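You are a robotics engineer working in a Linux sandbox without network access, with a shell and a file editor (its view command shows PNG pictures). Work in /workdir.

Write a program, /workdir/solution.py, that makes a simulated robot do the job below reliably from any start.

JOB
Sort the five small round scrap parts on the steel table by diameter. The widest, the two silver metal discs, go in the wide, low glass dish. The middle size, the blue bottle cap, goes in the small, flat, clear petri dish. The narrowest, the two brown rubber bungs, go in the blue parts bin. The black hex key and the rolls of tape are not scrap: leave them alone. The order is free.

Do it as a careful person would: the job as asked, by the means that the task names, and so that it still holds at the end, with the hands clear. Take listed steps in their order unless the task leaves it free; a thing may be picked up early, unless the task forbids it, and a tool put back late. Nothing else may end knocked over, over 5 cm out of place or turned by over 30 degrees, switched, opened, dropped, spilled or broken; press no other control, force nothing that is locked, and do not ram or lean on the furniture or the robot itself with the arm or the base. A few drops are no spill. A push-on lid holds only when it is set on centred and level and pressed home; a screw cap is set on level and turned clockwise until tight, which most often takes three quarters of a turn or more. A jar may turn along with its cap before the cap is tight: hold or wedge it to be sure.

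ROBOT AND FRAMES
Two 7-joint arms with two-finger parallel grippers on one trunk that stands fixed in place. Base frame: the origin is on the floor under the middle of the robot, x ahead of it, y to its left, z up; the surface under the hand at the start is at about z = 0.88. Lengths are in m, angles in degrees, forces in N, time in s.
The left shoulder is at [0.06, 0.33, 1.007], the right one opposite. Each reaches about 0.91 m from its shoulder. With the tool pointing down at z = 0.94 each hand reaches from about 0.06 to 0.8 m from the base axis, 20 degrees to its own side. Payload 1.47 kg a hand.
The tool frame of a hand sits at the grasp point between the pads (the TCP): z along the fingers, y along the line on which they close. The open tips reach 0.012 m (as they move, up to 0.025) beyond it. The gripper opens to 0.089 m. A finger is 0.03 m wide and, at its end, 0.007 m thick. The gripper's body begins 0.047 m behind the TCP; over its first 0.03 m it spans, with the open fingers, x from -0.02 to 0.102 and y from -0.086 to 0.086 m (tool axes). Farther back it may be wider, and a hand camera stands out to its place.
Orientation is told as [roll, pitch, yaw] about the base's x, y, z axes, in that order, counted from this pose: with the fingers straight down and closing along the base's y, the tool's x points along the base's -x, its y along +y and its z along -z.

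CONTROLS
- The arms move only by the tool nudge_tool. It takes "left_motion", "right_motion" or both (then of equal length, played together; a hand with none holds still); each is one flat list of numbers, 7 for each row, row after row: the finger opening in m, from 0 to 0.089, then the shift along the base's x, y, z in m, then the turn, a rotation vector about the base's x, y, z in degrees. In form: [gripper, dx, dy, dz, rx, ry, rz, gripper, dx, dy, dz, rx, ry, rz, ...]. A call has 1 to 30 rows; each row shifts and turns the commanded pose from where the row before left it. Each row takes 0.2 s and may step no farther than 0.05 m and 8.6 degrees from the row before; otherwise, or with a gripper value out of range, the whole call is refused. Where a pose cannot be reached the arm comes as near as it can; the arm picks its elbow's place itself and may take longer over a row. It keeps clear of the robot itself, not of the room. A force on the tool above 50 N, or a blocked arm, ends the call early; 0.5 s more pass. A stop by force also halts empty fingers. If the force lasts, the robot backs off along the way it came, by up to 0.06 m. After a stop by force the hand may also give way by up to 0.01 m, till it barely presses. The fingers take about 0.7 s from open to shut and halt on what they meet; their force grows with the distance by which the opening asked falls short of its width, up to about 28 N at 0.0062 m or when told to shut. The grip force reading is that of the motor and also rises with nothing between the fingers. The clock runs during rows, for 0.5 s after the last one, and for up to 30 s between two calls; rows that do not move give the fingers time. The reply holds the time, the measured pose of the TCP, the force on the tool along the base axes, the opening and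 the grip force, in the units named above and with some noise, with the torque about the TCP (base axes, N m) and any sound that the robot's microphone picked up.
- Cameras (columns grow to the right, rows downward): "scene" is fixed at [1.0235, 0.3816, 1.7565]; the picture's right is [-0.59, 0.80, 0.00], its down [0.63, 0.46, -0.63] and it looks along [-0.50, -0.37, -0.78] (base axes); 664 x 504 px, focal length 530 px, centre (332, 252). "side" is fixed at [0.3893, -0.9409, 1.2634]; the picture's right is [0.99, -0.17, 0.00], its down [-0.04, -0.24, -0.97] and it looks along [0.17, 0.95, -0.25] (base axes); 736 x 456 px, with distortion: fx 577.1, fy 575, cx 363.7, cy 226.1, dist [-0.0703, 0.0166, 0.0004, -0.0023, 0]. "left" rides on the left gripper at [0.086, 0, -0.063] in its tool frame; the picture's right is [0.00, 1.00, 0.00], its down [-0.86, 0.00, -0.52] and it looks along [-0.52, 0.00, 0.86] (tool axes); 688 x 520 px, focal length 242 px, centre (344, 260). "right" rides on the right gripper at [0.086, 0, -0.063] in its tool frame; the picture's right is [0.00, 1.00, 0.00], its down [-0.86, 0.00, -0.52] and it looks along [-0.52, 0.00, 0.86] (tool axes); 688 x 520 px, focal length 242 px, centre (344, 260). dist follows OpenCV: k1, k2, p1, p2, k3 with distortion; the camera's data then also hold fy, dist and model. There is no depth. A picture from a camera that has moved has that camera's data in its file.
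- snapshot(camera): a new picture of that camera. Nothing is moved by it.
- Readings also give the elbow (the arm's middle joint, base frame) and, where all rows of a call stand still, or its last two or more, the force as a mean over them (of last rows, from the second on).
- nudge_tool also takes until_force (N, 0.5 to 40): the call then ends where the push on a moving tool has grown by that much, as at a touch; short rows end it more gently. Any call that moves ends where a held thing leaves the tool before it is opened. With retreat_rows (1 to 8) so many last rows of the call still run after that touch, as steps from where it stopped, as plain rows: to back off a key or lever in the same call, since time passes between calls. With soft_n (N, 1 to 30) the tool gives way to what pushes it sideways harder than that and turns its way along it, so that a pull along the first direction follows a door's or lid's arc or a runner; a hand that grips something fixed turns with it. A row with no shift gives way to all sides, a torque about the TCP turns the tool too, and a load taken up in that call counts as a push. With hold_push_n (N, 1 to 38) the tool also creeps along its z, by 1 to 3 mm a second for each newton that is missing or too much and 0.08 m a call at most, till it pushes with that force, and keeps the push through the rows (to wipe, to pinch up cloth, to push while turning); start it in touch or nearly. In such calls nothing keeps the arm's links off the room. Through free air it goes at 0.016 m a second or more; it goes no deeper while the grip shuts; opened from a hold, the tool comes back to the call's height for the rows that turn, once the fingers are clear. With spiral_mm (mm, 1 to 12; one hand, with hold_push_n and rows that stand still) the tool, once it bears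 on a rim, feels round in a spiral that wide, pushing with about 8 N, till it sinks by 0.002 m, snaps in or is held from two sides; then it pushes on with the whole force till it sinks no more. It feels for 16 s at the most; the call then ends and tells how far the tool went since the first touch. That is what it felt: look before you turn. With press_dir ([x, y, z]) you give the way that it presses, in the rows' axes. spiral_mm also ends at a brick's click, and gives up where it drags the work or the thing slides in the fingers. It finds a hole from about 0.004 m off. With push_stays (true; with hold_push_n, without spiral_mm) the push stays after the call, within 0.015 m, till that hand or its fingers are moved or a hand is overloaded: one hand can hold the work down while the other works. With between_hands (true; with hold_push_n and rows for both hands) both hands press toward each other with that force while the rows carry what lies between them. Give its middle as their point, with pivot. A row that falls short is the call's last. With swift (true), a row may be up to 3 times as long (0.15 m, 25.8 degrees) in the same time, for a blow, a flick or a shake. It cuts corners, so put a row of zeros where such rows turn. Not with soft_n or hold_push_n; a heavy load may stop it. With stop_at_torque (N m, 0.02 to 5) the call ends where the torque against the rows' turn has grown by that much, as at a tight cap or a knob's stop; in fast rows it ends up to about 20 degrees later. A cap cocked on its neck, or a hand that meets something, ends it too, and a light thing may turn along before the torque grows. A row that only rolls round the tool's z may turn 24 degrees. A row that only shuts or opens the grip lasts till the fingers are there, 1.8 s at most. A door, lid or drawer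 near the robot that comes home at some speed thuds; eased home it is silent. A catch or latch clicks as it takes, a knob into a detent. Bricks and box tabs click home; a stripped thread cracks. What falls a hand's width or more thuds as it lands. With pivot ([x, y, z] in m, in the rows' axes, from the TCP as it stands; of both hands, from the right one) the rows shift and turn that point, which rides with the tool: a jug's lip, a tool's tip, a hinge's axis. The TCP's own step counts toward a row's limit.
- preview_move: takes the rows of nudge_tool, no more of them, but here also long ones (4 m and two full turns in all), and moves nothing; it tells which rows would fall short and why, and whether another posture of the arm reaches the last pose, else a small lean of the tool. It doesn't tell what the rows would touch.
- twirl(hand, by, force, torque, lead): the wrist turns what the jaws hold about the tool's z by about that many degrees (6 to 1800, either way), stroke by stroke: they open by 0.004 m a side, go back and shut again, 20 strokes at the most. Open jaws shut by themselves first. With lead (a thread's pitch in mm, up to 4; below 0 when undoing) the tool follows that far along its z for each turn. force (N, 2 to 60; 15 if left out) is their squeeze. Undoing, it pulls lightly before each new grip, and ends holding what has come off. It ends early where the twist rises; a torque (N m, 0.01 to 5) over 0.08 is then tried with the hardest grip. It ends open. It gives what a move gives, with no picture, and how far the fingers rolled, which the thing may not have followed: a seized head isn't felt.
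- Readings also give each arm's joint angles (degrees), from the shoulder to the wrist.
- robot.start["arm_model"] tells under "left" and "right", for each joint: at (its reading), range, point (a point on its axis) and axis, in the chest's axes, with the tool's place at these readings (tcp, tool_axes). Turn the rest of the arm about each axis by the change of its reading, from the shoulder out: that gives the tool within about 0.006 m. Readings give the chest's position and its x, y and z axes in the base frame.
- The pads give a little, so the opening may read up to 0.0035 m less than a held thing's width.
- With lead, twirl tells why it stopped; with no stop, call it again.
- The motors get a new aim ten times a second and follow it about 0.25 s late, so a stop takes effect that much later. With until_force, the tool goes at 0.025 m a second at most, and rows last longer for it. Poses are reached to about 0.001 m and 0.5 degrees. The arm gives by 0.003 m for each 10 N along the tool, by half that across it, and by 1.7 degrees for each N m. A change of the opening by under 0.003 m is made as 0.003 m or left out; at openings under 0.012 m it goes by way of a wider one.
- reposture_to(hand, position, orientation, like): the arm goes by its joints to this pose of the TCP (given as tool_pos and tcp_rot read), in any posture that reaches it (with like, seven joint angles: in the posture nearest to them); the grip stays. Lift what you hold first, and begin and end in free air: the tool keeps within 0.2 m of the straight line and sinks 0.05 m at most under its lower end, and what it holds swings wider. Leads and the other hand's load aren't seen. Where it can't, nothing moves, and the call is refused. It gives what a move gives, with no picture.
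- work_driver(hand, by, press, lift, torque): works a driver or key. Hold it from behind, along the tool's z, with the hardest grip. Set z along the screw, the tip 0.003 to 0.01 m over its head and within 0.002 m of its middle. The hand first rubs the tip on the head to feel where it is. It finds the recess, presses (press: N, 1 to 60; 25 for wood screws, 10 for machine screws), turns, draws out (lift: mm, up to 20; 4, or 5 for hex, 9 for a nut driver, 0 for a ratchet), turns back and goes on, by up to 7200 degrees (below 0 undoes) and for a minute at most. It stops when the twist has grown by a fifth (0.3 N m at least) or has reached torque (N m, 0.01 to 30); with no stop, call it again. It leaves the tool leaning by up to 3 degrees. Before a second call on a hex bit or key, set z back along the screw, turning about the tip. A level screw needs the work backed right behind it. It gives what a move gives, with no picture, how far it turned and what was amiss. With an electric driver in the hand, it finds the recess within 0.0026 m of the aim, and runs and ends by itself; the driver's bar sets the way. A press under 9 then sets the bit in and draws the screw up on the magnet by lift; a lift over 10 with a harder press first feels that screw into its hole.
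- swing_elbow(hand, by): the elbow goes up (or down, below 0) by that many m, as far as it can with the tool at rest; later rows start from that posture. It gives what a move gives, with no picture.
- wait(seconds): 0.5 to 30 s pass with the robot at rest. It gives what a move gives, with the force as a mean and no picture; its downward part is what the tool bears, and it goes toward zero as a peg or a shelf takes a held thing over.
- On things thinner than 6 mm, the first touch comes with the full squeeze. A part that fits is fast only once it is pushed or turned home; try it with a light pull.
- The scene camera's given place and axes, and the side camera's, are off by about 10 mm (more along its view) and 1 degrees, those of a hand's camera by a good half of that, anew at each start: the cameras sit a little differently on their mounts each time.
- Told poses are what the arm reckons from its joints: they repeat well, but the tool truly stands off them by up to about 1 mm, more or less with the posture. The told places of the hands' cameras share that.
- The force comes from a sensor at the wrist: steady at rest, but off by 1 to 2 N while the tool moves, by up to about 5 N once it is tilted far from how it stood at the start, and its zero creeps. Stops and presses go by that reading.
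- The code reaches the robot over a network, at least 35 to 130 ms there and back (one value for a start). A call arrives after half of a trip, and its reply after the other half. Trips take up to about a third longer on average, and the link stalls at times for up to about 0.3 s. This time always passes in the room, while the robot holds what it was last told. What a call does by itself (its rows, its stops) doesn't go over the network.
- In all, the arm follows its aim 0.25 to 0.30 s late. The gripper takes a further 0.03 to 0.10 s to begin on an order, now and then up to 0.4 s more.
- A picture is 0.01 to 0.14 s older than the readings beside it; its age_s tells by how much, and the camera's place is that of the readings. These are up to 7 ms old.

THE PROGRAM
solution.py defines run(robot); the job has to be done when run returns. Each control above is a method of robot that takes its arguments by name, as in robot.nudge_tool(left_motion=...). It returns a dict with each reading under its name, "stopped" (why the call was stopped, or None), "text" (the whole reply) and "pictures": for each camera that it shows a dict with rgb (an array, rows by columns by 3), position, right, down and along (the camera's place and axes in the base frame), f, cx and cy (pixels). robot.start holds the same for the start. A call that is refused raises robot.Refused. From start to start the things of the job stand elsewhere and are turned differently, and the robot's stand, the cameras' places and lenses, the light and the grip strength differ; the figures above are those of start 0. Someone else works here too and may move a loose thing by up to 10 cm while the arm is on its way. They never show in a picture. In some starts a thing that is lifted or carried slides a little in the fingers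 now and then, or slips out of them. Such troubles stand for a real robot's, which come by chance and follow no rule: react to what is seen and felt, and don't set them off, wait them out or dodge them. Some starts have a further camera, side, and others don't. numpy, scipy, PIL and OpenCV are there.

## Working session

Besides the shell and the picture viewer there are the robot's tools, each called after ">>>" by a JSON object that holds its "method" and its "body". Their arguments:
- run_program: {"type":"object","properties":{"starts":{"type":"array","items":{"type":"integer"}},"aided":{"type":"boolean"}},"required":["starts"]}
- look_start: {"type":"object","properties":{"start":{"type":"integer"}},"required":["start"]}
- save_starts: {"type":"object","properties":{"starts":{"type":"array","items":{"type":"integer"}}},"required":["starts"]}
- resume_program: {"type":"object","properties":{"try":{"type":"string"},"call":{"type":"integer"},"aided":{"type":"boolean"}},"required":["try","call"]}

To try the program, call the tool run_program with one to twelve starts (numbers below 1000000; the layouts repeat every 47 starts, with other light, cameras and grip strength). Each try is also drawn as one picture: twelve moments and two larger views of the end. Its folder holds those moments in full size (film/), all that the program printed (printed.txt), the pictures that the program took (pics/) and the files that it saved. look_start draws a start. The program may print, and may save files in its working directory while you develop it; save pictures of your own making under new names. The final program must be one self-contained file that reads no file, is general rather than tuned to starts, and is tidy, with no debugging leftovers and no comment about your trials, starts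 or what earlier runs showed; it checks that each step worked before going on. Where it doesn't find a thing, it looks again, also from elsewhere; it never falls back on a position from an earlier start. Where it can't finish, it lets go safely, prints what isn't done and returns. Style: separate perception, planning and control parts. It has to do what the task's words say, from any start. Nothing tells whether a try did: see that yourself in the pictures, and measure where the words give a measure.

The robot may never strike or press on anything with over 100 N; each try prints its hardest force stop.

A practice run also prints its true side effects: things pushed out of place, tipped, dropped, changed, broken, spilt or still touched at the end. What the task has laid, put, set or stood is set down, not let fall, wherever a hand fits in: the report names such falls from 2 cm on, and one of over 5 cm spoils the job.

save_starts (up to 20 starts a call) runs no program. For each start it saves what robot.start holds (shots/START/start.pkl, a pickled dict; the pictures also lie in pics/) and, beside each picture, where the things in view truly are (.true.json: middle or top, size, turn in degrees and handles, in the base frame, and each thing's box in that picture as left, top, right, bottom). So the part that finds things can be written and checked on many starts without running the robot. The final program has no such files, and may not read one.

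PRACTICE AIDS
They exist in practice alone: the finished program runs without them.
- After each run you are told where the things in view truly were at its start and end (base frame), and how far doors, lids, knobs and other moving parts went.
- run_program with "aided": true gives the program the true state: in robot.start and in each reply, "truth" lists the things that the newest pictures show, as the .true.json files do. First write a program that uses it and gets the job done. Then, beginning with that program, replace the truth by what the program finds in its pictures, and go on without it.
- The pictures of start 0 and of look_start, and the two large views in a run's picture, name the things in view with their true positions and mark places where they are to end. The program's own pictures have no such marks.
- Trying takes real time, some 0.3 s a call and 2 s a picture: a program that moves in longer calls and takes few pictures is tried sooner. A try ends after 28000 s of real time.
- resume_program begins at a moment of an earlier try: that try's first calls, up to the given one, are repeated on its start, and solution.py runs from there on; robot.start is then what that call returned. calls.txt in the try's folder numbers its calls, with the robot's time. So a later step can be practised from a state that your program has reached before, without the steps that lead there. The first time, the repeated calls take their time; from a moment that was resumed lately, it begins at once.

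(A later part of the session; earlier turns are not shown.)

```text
  #84 nudge r n2 g0.000 t160 [0.5902, -0.3636, 0.9307] [-22, 14, 21, 106, -6, 60, 29] gap 0.0326 F [-0.3, 0.4, -0.7]  
  #85 nudge r n4 g0.000 t161 [0.5899, -0.3624, 0.9855] [-22, 12, 20, 100, -4, 69, 29] gap 0.0326 F [-0.2, 0.0, -0.8]  
  #86 nudge r n4 g0.000 t165 [0.5893, -0.3625, 1.1094] [-20, 12, 20, 79, -4, 90, 28] gap 0.0326 F [-0.5, 0.6, -0.3]  
  #87 nudge r n19 g0.000 t169 [0.8348, -0.1176, 1.11] [-8, 49, 44, 50, -26, 48, -56] gap 0.032 F [-0.3, 0.2, -0.8]  
  #88 nudge r n2 g0.000 t170 [0.8567, -0.1105, 1.0694] [-4, 56, 42, 43, -27, 47, -57] gap 0.032 F [-0.6, 0.4, -0.2]  
  #89 snap right
set_down right goal c7.9 d16 [ 0.861 -0.109  0.939] [ 71.  28. -34.] 0.884 cpu 25
enter goal c7.9 d16 [ 0.861 -0.109  0.939] [ 71.  28. -34.] cpu 25
  #90 nudge r n11 g0.000 F t176 [0.8606, -0.1085, 0.9388] [-8, 61, 41, 58, -33, 30, -53] gap 0.032 F [-0.3, 0.3, -0.7]  
  #91 nudge r n1 g0.045 t177 [0.8606, -0.1085, 0.9389] [-8, 61, 41, 58, -33, 30, -53] gap 0.0448 F [-0.4, 0.5, -0.1]  
  #92 nudge r n2 g0.045 t178 [0.8605, -0.1084, 0.9548] [-8, 60, 42, 57, -32, 31, -53] gap 0.0448 F [-0.2, 0.5, -0.3]  
  #93 nudge r n8 g0.045 t180 [0.8566, -0.1119, 1.0691] [-4, 56, 43, 43, -28, 47, -56] gap 0.0448 F [-0.5, 0.3, -0.4]  
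  #94 snap right
survey cpu 25
  #95 nudge r n16 g0.045 t185 [0.4483, -0.2946, 1.3507] [-56, -40, 19, 103, 57, 88, -55] gap 0.0448 F [-0.2, 0.3, -0.4]  
  #96 snap scene
  #97 snap right
  #98 snap left
  #99 snap side
All five parts are sorted.

start 11: the program ran to its end; ended at 266 s after 137 calls; force stops 0; side effects: none; picture: runs/008_start11/film.png
truly, at the start (base frame, m): blank flange middle [0.686, 0.191, 0.89], turned -45.0 degrees; crystallising dish middle [0.483, 0.09, 0.922], turned -141.0 degrees; blank flange middle [0.692, -0.14, 0.89], turned -43.0 degrees; cap middle [0.488, -0.12, 0.893], turned -45.0 degrees; petri dish middle [0.557, -0.414, 0.887], turned -121.0 degrees; rubber bung middle [0.607, -0.095, 0.895], turned 102.0 degrees; parts bin middle [0.825, -0.073, 0.942], turned 39.0 degrees; rubber bung middle [0.657, -0.508, 0.895], turned 12.0 degrees; grey spray bottle trigger middle [0.588, 0.514, 1.135], turned to -0.0 degrees (shut 0.0, open 20.0); grey spray bottle middle [0.571, 0.537, 1.035], turned -55.0 degrees; lab wipes box middle [0.51, 0.363, 1.051], turned -56.0 degrees; large glass jar middle [0.546, 0.749, 0.885], turned -45.0 degrees
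truly, at the end (base frame, m): blank flange middle [0.486, 0.08, 0.894], turned -59.0 degrees; crystallising dish middle [0.483, 0.09, 0.922], turned -141.0 degrees; blank flange middle [0.469, 0.141, 0.894], turned 79.0 degrees; cap middle [0.558, -0.413, 0.897], turned -80.0 degrees; petri dish middle [0.558, -0.414, 0.887], turned -121.0 degrees; rubber bung middle [0.87, -0.088, 0.899], turned 134.0 degrees; parts bin middle [0.825, -0.077, 0.942], turned 37.0 degrees; rubber bung middle [0.834, -0.048, 0.899], turned 7.0 degrees; grey spray bottle trigger middle [0.588, 0.514, 1.135], turned to -0.0 degrees (shut 0.0, open 20.0); lab wipes box middle [0.51, 0.363, 1.051], turned -56.0 degrees
truly, parts that move: grey spray bottle trigger turns from 0 (shut) to 20 (open) degrees: -0 at the start, -0 to -0 on the way, -0 at the end; yellow spray bottle trigger turns from 0 (shut) to 20 (open) degrees: -0 at the start, -0 to -0 on the way, -0 at the end
1, -0.5082, 0.9299] [-20, 32, 5, 78, -3, 70, -13] gap 0.0328 F [-0.2, 0.0, -0.7]  
  #111 nudge r n4 g0.000 t223 [0.6571, -0.5079, 0.9862] [-20, 31, 5, 72, -2, 77, -13] gap 0.0328 F [-0.3, 0.4, -0.9]  
  #112 nudge r n2 g0.000 t226 [0.6571, -0.5078, 1.0345] [-20, 32, 5, 62, -2, 86, -13] gap 0.0328 F [0.1, 0.5, -1.0]  
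  #113 nudge r n14 g0.000 t230 [0.7061, -0.0257, 1.0847] [22, 46, 13, 35, -14, 84, 30] gap 0.0328 F [-0.1, 0.2, -1.0]  
  #114 snap right
set_down right goal c5.6 d11 [ 0.736 -0.017  0.935] [-27.  15.   5.] 0.884 cpu 37
enter goal c5.6 d11 [ 0.736 -0.017  0.935] [-27.  15.   5.] cpu 37
  #115 nudge r n13 g0.000 F t237 [0.7357, -0.0181, 0.9353] [19, 48, 12, 58, -14, 59, 33] gap 0.0328 F [-0.1, 0.1, -0.6]  
  #116 nudge r n1 g0.045 t238 [0.7356, -0.0181, 0.9366] [19, 48, 12, 58, -14, 59, 33] gap 0.0444 F [0.0, -0.1, -0.3]  
  #117 nudge r n1 g0.045 t239 [0.7353, -0.017, 0.948] [19, 48, 12, 54, -14, 62, 33] gap 0.0444 F [0.3, 0.0, -0.5]  
  #118 nudge r n10 g0.045 t242 [0.7069, -0.026, 1.0859] [22, 47, 12, 33, -12, 84, 30] gap 0.0444 F [-0.2, 0.1, 0.1]  
  #119 snap right
put_bin_back cpu 37
slide_bin right bin(0.741,-0.044,40,0) [ 0.084 -0.029] -0.035 cpu 40
  #120 nudge r n6 g0.045 t248 [0.6424, 0.0191, 1.0557] [8, 23, 27, 84, -9, 50, -4] gap 0.0444 F [0.1, -0.3, -0.7]  
  #121 nudge r n1 g0.040 t249 [0.6429, 0.0192, 1.056] [8, 23, 27, 84, -9, 50, -5] gap 0.0396 F [-0.2, 0.1, -0.5]  
  #122 snap right
enter goal c1.0 d0 [0.654 0.029 1.005] [ 9. 25.  0.] cpu 41
  #123 nudge r n5 g0.040 F t252 [0.6536, 0.0291, 1.0047] [10, 28, 26, 86, -11, 44, -3] gap 0.0396 F [-0.1, 0.1, -0.1]  
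  #124 nudge r n1 g0.000 t253 [0.6532, 0.0293, 1.005] [10, 28, 26, 86, -11, 44, -4] gap 0.0032 F [0.6, 1.3, 0.0]  
  #125 nudge r n12 g0.000 F t257 [0.7406, 0.0019, 1.0048] [12, 44, 22, 60, -13, 54, -7] gap 0.0032 F [-0.2, 0.8, 0.2]  
  #126 nudge r n1 g0.040 t258 [0.7399, 0.0026, 1.0049] [11, 43, 23, 60, -12, 54, -8] gap 0.04 F [0.0, -0.3, -0.3]  
  #127 nudge r n2 g0.040 t260 [0.7403, 0.0035, 1.0209] [12, 44, 23, 56, -12, 58, -8] gap 0.04 F [-0.1, 0.7, 0.3]  
  #128 nudge r n3 g0.040 t261 [0.7284, -0.0071, 1.0553] [11, 40, 23, 58, -11, 60, -8] gap 0.04 F [0.1, 0.1, -0.3]  
  #129 snap scene
  #130 snap right
  #131 snap left
  #132 snap side
survey cpu 41
  #133 nudge r n15 g0.040 t266 [0.4482, -0.2968, 1.3482] [-14, -39, 4, 109, 27, 65, -30] gap 0.04 F [0.3, 0.3, -0.4]  
  #134 snap scene
  #135 snap right
  #136 snap left
  #137 snap side
All five parts are sorted.

start 12: the program ran to its end; ended at 242 s after 133 calls; force stops 0; side effects: none; picture: runs/008_start12/film.png
truly, at the start (base frame, m): blank flange middle [0.65, 0.227, 0.89], turned -45.0 degrees; crystallising dish middle [0.431, 0.136, 0.922], turned -142.0 degrees; blank flange middle [0.891, 0.177, 0.89], turned 65.0 degrees; cap middle [0.453, -0.085, 0.893], turned -45.0 degrees; petri dish middle [0.472, -0.219, 0.887], turned -37.0 degrees; rubber bung middle [0.622, -0.133, 0.895], turned 146.0 degrees; parts bin middle [0.878, -0.102, 0.942], turned -34.0 degrees; rubber bung middle [0.726, -0.197, 0.895], turned -17.0 degrees; lab wipes box middle [0.474, 0.398, 1.051], turned -56.0 degrees
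truly, at the end (base frame, m): blank flange middle [0.442, 0.127, 0.894], turned -58.0 degrees; crystallising dish middle [0.431, 0.136, 0.922], turned -142.0 degrees; blank flange middle [0.425, 0.186, 0.894], turned 153.0 degrees; cap middle [0.472, -0.219, 0.897], turned -53.0 degrees; petri dish middle [0.473, -0.22, 0.887], turned -37.0 degrees; rubber bung middle [0.907, -0.118, 0.899], turned 90.0 degrees; parts bin middle [0.878, -0.103, 0.942], turned -34.0 degrees; rubber bung middle [0.884, -0.041, 0.899], turned 87.0 degrees; grey spray bottle trigger middle [0.552, 0.549, 1.135], turned to -0.0 degrees (shut 0.0, open 20.0); lab wipes box middle [0.474, 0.398, 1.051], turned -56.0 degrees
truly, parts that move: grey spray bottle trigger turns from 0 (shut) to 20 (open) degrees: -0 at the start, -0 to -0 on the way, -0 at the end
125, -0.2028, 1.0762] [28, 40, -36, 50, 26, 87, -26] gap 0.0321 F [0.4, 0.0, 0.5]  
  #107 nudge r n15 g0.000 t201 [0.7191, -0.043, 1.076] [30, 31, -17, 69, 34, 58, -120] gap 0.0321 F [0.2, 0.4, 0.4]  
  #108 snap right
set_down right goal c1.2 d0 [0.769 0.03  0.926] [100.  11. -31.] 0.884 cpu 31
enter goal c1.2 d0 [0.769 0.03  0.926] [100.  11. -31.] cpu 31
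  #109 nudge r n13 g0.000 F t209 [0.769, 0.0294, 0.932] [29, 53, -12, 55, 35, 48, -118] gap 0.0321 F [0.1, 0.6, 0.9]  
  #110 nudge r n7 g0.000 F t211 [0.7689, 0.0294, 0.925] [29, 53, -11, 56, 35, 47, -118] gap 0.0321 F [-0.7, -0.1, 4.0]  
  #111 nudge r n1 g0.045 t212 [0.7687, 0.0295, 0.9221] [29, 53, -11, 56, 35, 47, -119] gap 0.0448 F [0.1, 0.7, 0.8]  
  #112 nudge r n2 g0.045 t213 [0.7685, 0.0299, 0.9413] [29, 52, -11, 55, 35, 49, -118] gap 0.0448 F [-0.3, 0.5, 0.9]  
  #113 nudge r n11 g0.045 t216 [0.7193, -0.0422, 1.0755] [29, 30, -16, 70, 33, 58, -119] gap 0.0448 F [-0.1, 0.7, 0.9]  
  #114 snap right
put_bin_back cpu 31
slide_bin right bin(0.767,-0.014,-45,0) [ 0.111 -0.088] 0.192 cpu 33
  #115 nudge r n13 g0.045 t222 [0.6686, -0.0104, 1.0635] [50, 21, -30, 90, 32, 43, -39] gap 0.0448 F [0.1, 0.5, 0.9]  
  #116 nudge r n1 g0.045 t222 [0.6678, -0.009, 1.0542] [50, 21, -30, 91, 33, 42, -39] gap 0.0448 F [0.3, 0.4, 1.4]  
  #117 nudge r n1 g0.040 t223 [0.6678, -0.0096, 1.0534] [50, 21, -30, 91, 33, 42, -39] gap 0.0396 F [0.1, 0.7, 1.0]  
  #118 snap right
enter goal c0.6 d0 [0.681 0.003 1.003] [17. 34.  0.] cpu 34
  #119 nudge r n5 g0.040 F t226 [0.6806, 0.004, 1.0032] [48, 27, -26, 91, 37, 37, -42] gap 0.0396 F [0.1, 0.6, 1.2]  
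  #120 nudge r n1 g0.000 t228 [0.681, 0.0032, 1.0034] [48, 27, -26, 91, 37, 36, -43] gap 0.0032 F [0.3, 0.9, 1.4]  
  #121 nudge r n24 g0.000 F t234 [0.7904, -0.1018, 1.0039] [22, 46, -21, 57, 46, 60, -62] gap 0.0032 F [-1.0, 1.6, 2.6]  
  #122 nudge r n1 g0.040 t235 [0.7903, -0.1024, 1.0028] [22, 46, -21, 57, 46, 60, -62] gap 0.04 F [0.1, 0.5, 1.0]  
  #123 nudge r n2 g0.040 t236 [0.7903, -0.1013, 1.0195] [22, 46, -21, 54, 45, 62, -60] gap 0.04 F [0.0, 0.6, 0.7]  
  #124 nudge r n3 g0.040 t238 [0.7804, -0.117, 1.0526] [21, 42, -21, 56, 44, 65, -60] gap 0.04 F [0.3, 0.8, 1.3]  
  #125 snap scene
  #126 snap right
  #127 snap left
  #128 snap side
survey cpu 34
  #129 nudge r n14 g0.040 t242 [0.4481, -0.2952, 1.3485] [21, -39, -15, 108, 9, 64, -24] gap 0.04 F [1.4, 1.1, 1.1]  
  #130 snap scene
  #131 snap right
  #132 snap left
  #133 snap side
All five parts are sorted.

start 13: the program ran to its end; ended at 214 s after 116 calls; force stops 0; side effects: none; picture: runs/008_start13/film.png
truly, at the start (base frame, m): blank flange middle [0.686, 0.262, 0.89], turned -45.0 degrees; crystallising dish middle [0.48, 0.176, 0.922], turned -139.0 degrees; blank flange middle [0.897, 0.116, 0.89], turned 180.0 degrees; cap middle [0.488, -0.049, 0.893], turned -45.0 degrees; petri dish middle [0.507, -0.163, 0.887], turned -119.0 degrees; rubber bung middle [0.654, 0.076, 0.895], turned -86.0 degrees; parts bin middle [0.735, -0.041, 0.942], turned -38.0 degrees; rubber bung middle [0.525, -0.289, 0.895], turned 162.0 degrees; lab wipes box middle [0.51, 0.433, 1.051], turned -56.0 degrees
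truly, at the end (base frame, m): blank flange middle [0.454, 0.191, 0.894], turned -54.0 degrees; crystallising dish middle [0.48, 0.176, 0.922], turned -139.0 degrees; blank flange middle [0.514, 0.153, 0.894], turned 166.0 degrees; cap middle [0.508, -0.164, 0.897], turned -50.0 degrees; petri dish middle [0.508, -0.164, 0.887], turned -119.0 degrees; rubber bung middle [0.762, -0.052, 0.899], turned -122.0 degrees; parts bin middle [0.735, -0.041, 0.942], turned -38.0 degrees; rubber bung middle [0.712, -0.028, 0.899], turned -34.0 degrees; lab wipes box middle [0.51, 0.433, 1.051], turned -56.0 degrees; grey spray bottle trigger middle [0.588, 0.585, 1.135], turned to -0.0 degrees (shut 0.0, open 20.0)
truly, parts that move: grey spray bottle trigger turns from 0 (shut) to 20 (open) degrees: -0 at the start, -0 to -0 on the way, -0 at the end
dge r n10 g0.045 t172 [0.7444, -0.0651, 1.0763] [21, 44, 3, 42, -4, 74, 48] gap 0.0445 F [-0.1, 0.2, 0.0]  
  #95 snap right
sort bung(0.525,-0.289,0,0) cpu 21
best_transfer bung(0.525,-0.289,0,0) bin(0.735,-0.041,-38,0) cpu 21
  -> ('right', np.float64(0.9), 0, 0)
take right bung(0.525,-0.289,0,0) -0.0 cpu 23
  #96 nudge r n10 g0.045 t178 [0.5256, -0.2891, 0.986] [6, -1, -1, 115, 0, 66, 28] gap 0.0445 F [0.0, 0.1, -0.1]  
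  #97 nudge r n1 g0.059 t179 [0.5258, -0.2894, 0.9859] [6, -1, -1, 115, 0, 66, 28] gap 0.0583 F [-0.1, 0.0, 0.1]  
  #98 snap right
enter goal c0.1 d0 [ 0.525 -0.289  0.915] [-29.   0.   0.] cpu 23
  #99 nudge r n7 g0.059 F t183 [0.5249, -0.289, 0.9154] [6, 3, -1, 122, 0, 55, 29] gap 0.0583 F [0.0, 0.0, 0.2]  
  #100 nudge r n1 g0.000 t184 [0.5249, -0.289, 0.9154] [6, 3, -1, 122, 0, 55, 29] gap 0.0328 F [-0.2, 0.0, 0.1]  
  #101 nudge r n2 g0.000 t186 [0.5248, -0.2892, 0.9301] [6, 2, -1, 121, 0, 57, 29] gap 0.0328 F [-0.2, -0.2, -0.3]  
  #102 nudge r n4 g0.000 t187 [0.525, -0.2887, 0.9863] [6, -1, -1, 115, 0, 66, 29] gap 0.0328 F [0.0, -0.2, -0.4]  
  #103 nudge r n2 g0.000 t190 [0.5243, -0.2888, 1.0291] [6, -2, -1, 109, 0, 73, 29] gap 0.0328 F [-0.2, 0.0, -0.3]  
  #104 nudge r n25 g0.000 t196 [0.6972, -0.0507, 1.074] [12, 44, 22, 40, -8, 85, -112] gap 0.0317 F [0.1, 0.5, -0.4]  
  #105 snap right
set_down right goal c0.9 d0 [ 0.707 -0.037  0.923] [114.   2. -14.] 0.884 cpu 25
enter goal c0.9 d0 [ 0.707 -0.037  0.923] [114.   2. -14.] cpu 25
  #106 nudge r n12 g0.000 F t202 [0.7078, -0.0379, 0.9284] [9, 44, 22, 66, -8, 60, -112] gap 0.0317 F [-0.1, -0.2, -0.3]  
  #107 nudge r n7 g0.000 F t204 [0.7075, -0.0377, 0.9265] [9, 44, 22, 66, -9, 60, -112] gap 0.0317 F [-0.1, -0.1, 0.6] stopped in row 7 (right hand): the force on the tool changed by as much as was asked; the commanded pose now lies on the row's line, as far along as the tool got 
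  #108 nudge r n1 g0.045 t205 [0.7075, -0.0377, 0.9263] [9, 44, 22, 66, -9, 60, -112] gap 0.0452 F [-0.1, 0.1, 0.1]  
  #109 nudge r n1 g0.045 t206 [0.7069, -0.037, 0.9379] [9, 44, 22, 65, -8, 62, -112] gap 0.0452 F [-0.6, 0.1, -0.4]  
  #110 nudge r n10 g0.045 t209 [0.6984, -0.0526, 1.0723] [12, 44, 22, 41, -8, 84, -112] gap 0.0452 F [-0.1, 0.0, -0.1]  
  #111 snap right
survey cpu 26
  #112 nudge r n18 g0.045 t213 [0.4484, -0.2954, 1.3499] [-24, -35, 5, 104, 40, 76, -47] gap 0.0452 F [-0.1, 0.1, -0.7]  
  #113 snap scene
  #114 snap right
  #115 snap left
  #116 snap side
All five parts are sorted.
```

```bash
cd /workdir; ls -la . dev dev/src runs | head -100; wc -l dev/src/*.py dev/*.py; cat dev/src/00_base.py
```

```text
.:
total 112
drwxr-xr-x  9 agent agent  4096 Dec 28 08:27 .
drwxr-xr-x 22 root  root   4096 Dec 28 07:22 ..
drwx------  3 agent agent  4096 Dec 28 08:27 .config
drwxr-xr-x  3 agent agent  4096 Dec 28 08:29 dev
drwxr-xr-x  2 agent agent  4096 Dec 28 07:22 pics
drwxr-xr-x 20 agent agent  4096 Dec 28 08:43 runs
drwxr-xr-x 42 agent agent  4096 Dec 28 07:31 shots
-rw-r--r--  1 agent agent 73827 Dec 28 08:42 solution.py
drwxr-xr-x  3 agent agent  4096 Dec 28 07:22 start0
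drwxr-xr-x  2 agent agent  4096 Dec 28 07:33 view

dev:
total 232
drwxr-xr-x 3 agent agent  4096 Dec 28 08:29 .
drwxr-xr-x 9 agent agent  4096 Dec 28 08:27 ..
-rw-r--r-- 1 agent agent 65898 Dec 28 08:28 _built.py
-rw-r--r-- 1 agent agent 73847 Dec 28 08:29 _truth.py
-rw-r--r-- 1 agent agent   418 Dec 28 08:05 build.py
-rw-r--r-- 1 agent agent  2297 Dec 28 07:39 common.py
-rw-r--r-- 1 agent agent  3971 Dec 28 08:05 fake.py
-rw-r--r-- 1 agent agent  2267 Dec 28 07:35 kin.py
-rw-r--r-- 1 agent agent  1267 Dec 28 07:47 lay.py
-rw-r--r-- 1 agent agent   300 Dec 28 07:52 mk.py
-rw-r--r-- 1 agent agent  2115 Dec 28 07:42 ov.py
-rw-r--r-- 1 agent agent  4166 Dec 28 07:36 probe_head.py
-rw-r--r-- 1 agent agent  2727 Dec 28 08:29 rec.py
drwxr-xr-x 2 agent agent  4096 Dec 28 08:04 src
-rw-r--r-- 1 agent agent  2642 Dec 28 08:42 stub.py
-rw-r--r-- 1 agent agent   735 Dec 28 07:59 t1.py
-rw-r--r-- 1 agent agent   708 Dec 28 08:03 t2.py
-rw-r--r-- 1 agent agent   857 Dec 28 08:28 t3.py
-rw-r--r-- 1 agent agent  2019 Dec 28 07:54 tbin.py
-rw-r--r-- 1 agent agent   563 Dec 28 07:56 tbin2.py
-rw-r--r-- 1 agent agent   834 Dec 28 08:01 tbin3.py
-rw-r--r-- 1 agent agent   402 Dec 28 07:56 tlay.py
-rw-r--r-- 1 agent agent  2009 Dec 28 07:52 tplan.py

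dev/src:
total 84
drwxr-xr-x 2 agent agent  4096 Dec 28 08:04 .
drwxr-xr-x 3 agent agent  4096 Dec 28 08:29 ..
-rw-r--r-- 1 agent agent  8632 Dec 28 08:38 00_base.py
-rw-r--r-- 1 agent agent 37782 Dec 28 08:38 20_planning.py
-rw-r--r-- 1 agent agent 22044 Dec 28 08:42 30_control.py

runs:
total 80
drwxr-xr-x 20 agent agent 4096 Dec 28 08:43 .
drwxr-xr-x  9 agent agent 4096 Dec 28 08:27 ..
drwxr-xr-x  4 agent agent 4096 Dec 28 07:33 003_start0
drwxr-xr-x  4 agent agent 4096 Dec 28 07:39 004_start0
drwxr-xr-x  4 agent agent 4096 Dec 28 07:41 005_start0
drwxr-xr-x  4 agent agent 4096 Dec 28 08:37 006_start0
drwxr-xr-x  4 agent agent 4096 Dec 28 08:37 006_start6
drwxr-xr-x  4 agent agent 4096 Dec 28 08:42 007_start14
drwxr-xr-x  4 agent agent 4096 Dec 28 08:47 008_start1
drwxr-xr-x  4 agent agent 4096 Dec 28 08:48 008_start10
drwxr-xr-x  4 agent agent 4096 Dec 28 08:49 008_start11
drwxr-xr-x  4 agent agent 4096 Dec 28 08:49 008_start12
drwxr-xr-x  4 agent agent 4096 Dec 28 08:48 008_start13
drwxr-xr-x  4 agent agent 4096 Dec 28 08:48 008_start2
drwxr-xr-x  4 agent agent 4096 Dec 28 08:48 008_start3
drwxr-xr-x  4 agent agent 4096 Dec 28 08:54 008_start4
drwxr-xr-x  4 agent agent 4096 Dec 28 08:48 008_start5
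drwxr-xr-x  4 agent agent 4096 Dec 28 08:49 008_start7
drwxr-xr-x  4 agent agent 4096 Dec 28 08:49 008_start8
drwxr-xr-x  4 agent agent 4096 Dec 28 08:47 008_start9
   190 dev/src/00_base.py
   655 dev/src/20_planning.py
   463 dev/src/30_control.py
  1266 dev/_built.py
  1396 dev/_truth.py
     7 dev/build.py
    41 dev/common.py
    53 dev/fake.py
    35 dev/kin.py
    22 dev/lay.py
     5 dev/mk.py
    27 dev/ov.py
    63 dev/probe_head.py
    42 dev/rec.py
    45 dev/stub.py
    14 dev/t1.py
    12 dev/t2.py
    10 dev/t3.py
    37 dev/tbin.py
     9 dev/tbin2.py
    11 dev/tbin3.py
    10 dev/tlay.py
    33 dev/tplan.py
  4446 total
"""Sorts five round scrap parts by diameter: discs to the glass dish, cap to the petri dish, bungs to the bin.

The program has three parts. Perception fits the known shapes to the pictures, keeps the cameras
calibrated and maps the clutter. Planning finds grasps, places and collision-free routes for the
whole arm. Control moves the hands, and checks every step by sight and by feel.

Lengths are in metres and angles in radians, except in the calls to the robot.
"""
import itertools
from collections import Counter
from dataclasses import dataclass, field, replace
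from functools import partial

import cv2
import numpy as np
from scipy import ndimage
from scipy.optimize import least_squares
from scipy.spatial import Delaunay, cKDTree
from scipy.spatial.transform import Rotation

# ======================================================================================
# The job, and the shapes of the things and of the robot
# ======================================================================================

TABLE = 0.88
UP = np.array([0.0, 0.0, 1.0])
SIDES = ("left", "right")
DEG = np.pi / 180

HOME = {"disc": "dish", "cap": "petri", "bung": "bin"}
COUNT = {"bin": 1, "cap": 1, "bung": 2, "dish": 1, "disc": 2, "petri": 1}

# Round things as circles (radius, height above the foot), from the foot upward.
RINGS = {
    "bung": ((0.0195, 0.0), (0.0145, 0.031)),
    "cap": ((0.0235, 0.0), (0.0235, 0.026)),
    "disc": ((0.0275, 0.0), (0.0275, 0.003), (0.024, 0.006), (0.012, 0.006), (0.012, 0.020)),
    "petri": ((0.044, 0.0), (0.044, 0.014)),
    "dish": ((0.098, 0.0), (0.100, 0.085)),
}
# The angles from the vertical at which a part's axis can come to rest.
REST_TILTS = {"bung": (0.0, 99 * DEG, np.pi), "cap": (0.0, np.pi / 2), "disc": (0.0, 132 * DEG, np.pi)}
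WALL = {"petri": 0.003, "dish": 0.005, "bin": 0.005}
FLOOR = 0.004   # of the containers
BIN_HALF = np.array([0.075, 0.1175])   # the low front is at the bin's own -y
BIN_HEIGHT, BIN_LIP, BIN_POST, BIN_LEDGE = 0.125, 0.065, 0.012, 0.014


def rotation_z(angle):
    return Rotation.from_rotvec(np.multiply.outer(angle, UP)).as_matrix()


def wrap(angle):
    return (angle + np.pi) % (2 * np.pi) - np.pi


def box_distance(points, centre, half):
    excess = np.abs(points - centre) - half
    return np.linalg.norm(np.maximum(excess, 0), axis=-1) + np.minimum(excess.max(-1), 0)


def chain(a, b, radius, spacing):
    """Spheres (x, y, z, radius) along a line."""
    count = int(np.linalg.norm(np.subtract(b, a)) / spacing) + 2
    return [(*point, radius) for point in np.linspace(a, b, count)]


def carry_spheres(spheres, position, rotation):
    """Spheres given in a moving frame, at each of a batch of places of that frame."""
    centres = spheres[:, :3] @ np.swapaxes(rotation, -1, -2) + position[..., None, :]
    return np.concatenate([centres, np.broadcast_to(spheres[:, 3:], centres.shape[:-1] + (1,))], -1)


def height_of(kind):
    return BIN_HEIGHT if kind == "bin" else RINGS[kind][-1][1]


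def radius_of(kind):
    return np.hypot(*BIN_HALF) if kind == "bin" else max(radius for radius, _ in RINGS[kind])


def depth_below_centre(kind, axis_z):
    """How far a round thing reaches below its centre when its axis has this vertical component."""
    across = np.sqrt(np.maximum(1 - np.square(axis_z), 0))
    return np.max([r * across - (h - height_of(kind) / 2) * axis_z for r, h in RINGS[kind]], axis=0)


@dataclass(eq=False)
class Thing:
    """A part or a container. `tilt` is the angle of its axis from the vertical, toward `yaw`."""
    kind: str
    xy: np.ndarray
    yaw: float = 0.0
    tilt: float = 0.0
    floor: float = TABLE

    @property
    def axis(self):
        return rotation_z(self.yaw) @ [np.sin(self.tilt), 0.0, np.cos(self.tilt)]

    @property
    def centre(self):
        depth = BIN_HEIGHT / 2 if self.kind == "bin" else depth_below_centre(self.kind, np.cos(self.tilt))
        return np.array([*self.xy, self.floor + depth])

    def local(self, points):
        """Points in the frame of the thing's foot, turned by its yaw."""
        return (points - [*self.xy, self.floor]) @ rotation_z(self.yaw)

    def inset(self, xy):
        """How far points lie within a container's walls, seen from above (below zero: outside)."""
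        offset = (xy - self.xy) @ rotation_z(self.yaw)[:2, :2]
        if self.kind == "bin":
            return (BIN_HALF - np.abs(offset)).min(-1) - WALL["bin"]
        return radius_of(self.kind) - np.linalg.norm(offset, axis=-1) - WALL[self.kind]

    def contents(self, things):
        return [thing for thing in things if thing.kind in HOME and self.inset(thing.xy) > 0]

    def distance(self, points):
        """Distance from points to a part's body or to a container's walls."""
        p, height = self.local(points), height_of(self.kind)
        if self.kind == "bin":
            (w, l), t = BIN_HALF, WALL["bin"] / 2
            p[..., 0] = np.abs(p[..., 0])
            walls = (((w - t, 0, 0), (t, l, height)),
                     ((0, l - t, 0), (w, t, height)),
                     ((0, t - l, 0), (w, t, BIN_LIP)),
                     ((w, t - l, 0), (BIN_POST, t, height)),
                     ((0, l - BIN_LEDGE / 2, height - 0.015), (w, BIN_LEDGE / 2, 0.008)))
            return np.min([box_distance(p, centre, half) for centre, half in walls], axis=0)
        radial, radius = np.linalg.norm(p[..., :2], axis=-1), radius_of(self.kind)
        if self.kind in WALL:
            half = WALL[self.kind] / 2
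            return box_distance(np.stack([radial, p[..., 2]], -1), (radius - half, 0), (half, height))
        if self.tilt:
            return np.linalg.norm(points - self.centre, axis=-1) - np.hypot(radius, height / 2)
        return box_distance(np.stack([radial, p[..., 2]], -1), (0, 0), (radius, height))


OPEN = 0.089
FINGER_HALF_WIDTH = 0.015
CAMERA_MOUNT = np.array([0.086, 0.0, -0.063])
CAMERA_ALONG = np.array([-0.52, 0.0, 0.854])


def finger_swing(gap):
    """Angle of the fingers' parallel links from the tool's axis."""
    return np.arcsin((0.0355 - (OPEN - gap) / 2) / 0.055)


def tip_reach(gap):
    """How far the fingertips stand beyond the TCP."""
    return 0.055 * np.cos(finger_swing(gap)) - 0.030


def hand_spheres(gap):
    """The gripper with its camera as spheres in the tool frame."""
    tip, swing = tip_reach(gap), finger_swing(gap) + 27.4 * DEG
    spheres = [(0.093, 0, -0.084, 0.021), (0, 0, -0.082, 0.027), (0, 0, -0.108, 0.032), (0, 0, -0.135, 0.037),
               (0, 0, -0.165, 0.041), *chain((0.04, 0, -0.12), (0.072, 0, -0.098), 0.009, 0.02)]
    for s in (-1, 1):
        root = (0, s * (gap / 2 + 0.012), tip - 0.047)
        knuckle = (0, s * (0.035 + 0.047 * np.sin(swing)), -0.091 + 0.047 * np.cos(swing))
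        for x, back in itertools.product((-0.0105, 0, 0.0105), (0.005, 0.014, 0.024, 0.034)):
            radius = 0.005 if back < 0.02 else 0.0065
            spheres.append((x, s * (gap / 2 + radius - 0.0005), tip - back, radius))
        spheres += [(x, *root[1:], 0.012) for x in (-0.005, 0.005)]
        spheres += chain(root, knuckle, 0.010, 0.02)[1:] + chain(knuckle, (0, s * 0.035, -0.091), 0.010, 0.02)[1:-1]
        spheres += [(0, s * 0.022, -0.082, 0.027), (0, s * 0.02, -0.108, 0.032), (0, s * 0.043, -0.17, 0.014)]
        spheres += [(-0.046, s * 0.007, z, 0.014) for z in (-0.094, -0.112)]
        for x in (-1, 1):
            spheres += chain((x * 0.011, s * 0.039, -0.058), (x * 0.023, s * 0.034, -0.14), 0.013, 0.021)
            spheres.append((x * 0.011, s * 0.014, -0.058, 0.013))
    return np.array(spheres)


# The left arm's links as capsules (joint that moves it, ends, radius), from the shoulder with all
# joints at zero. The right arm is its mirror image.
LINKS = (
    (1, (0, 0, 0), (0, -0.075, 0), 0.050), (1, (0, -0.075, 0), (0, -0.07, 0.11), 0.047),
    (1, (0, -0.07, 0.11), (0, 0, 0.11), 0.047), (1, (0, 0, 0.11), (0, 0, 0.19), 0.045),
    (2, (0, 0, 0.19), (0.0525, -0.028, 0.293), 0.045), (2, (0.0525, -0.028, 0.293), (0.0525, 0.068, 0.293), 0.044),
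    (3, (0.0525, 0.068, 0.293), (-0.025, 0.06, 0.408), 0.043), (3, (-0.025, 0.06, 0.408), (-0.025, 0, 0.408), 0.045),
    (3, (0.03, 0.05, 0.33), (-0.025, 0, 0.408), 0.040), (3, (-0.025, 0, 0.408), (-0.025, 0, 0.51), 0.043),
    (4, (-0.025, 0, 0.51), (-0.025, 0.048, 0.58), 0.039), (4, (-0.025, 0.048, 0.58), (-0.025, 0.05, 0.6355), 0.041),
    (4, (-0.025, 0, 0.51), (-0.025, 0.02, 0.6355), 0.038),
    (5, (-0.025, -0.022, 0.6355), (-0.101, -0.003, 0.615), 0.042),
    (5, (-0.025, -0.022, 0.6355), (-0.101, -0.003, 0.68), 0.041), (5, (-0.101, 0, 0.615), (-0.101, 0, 0.71), 0.041),
)
```

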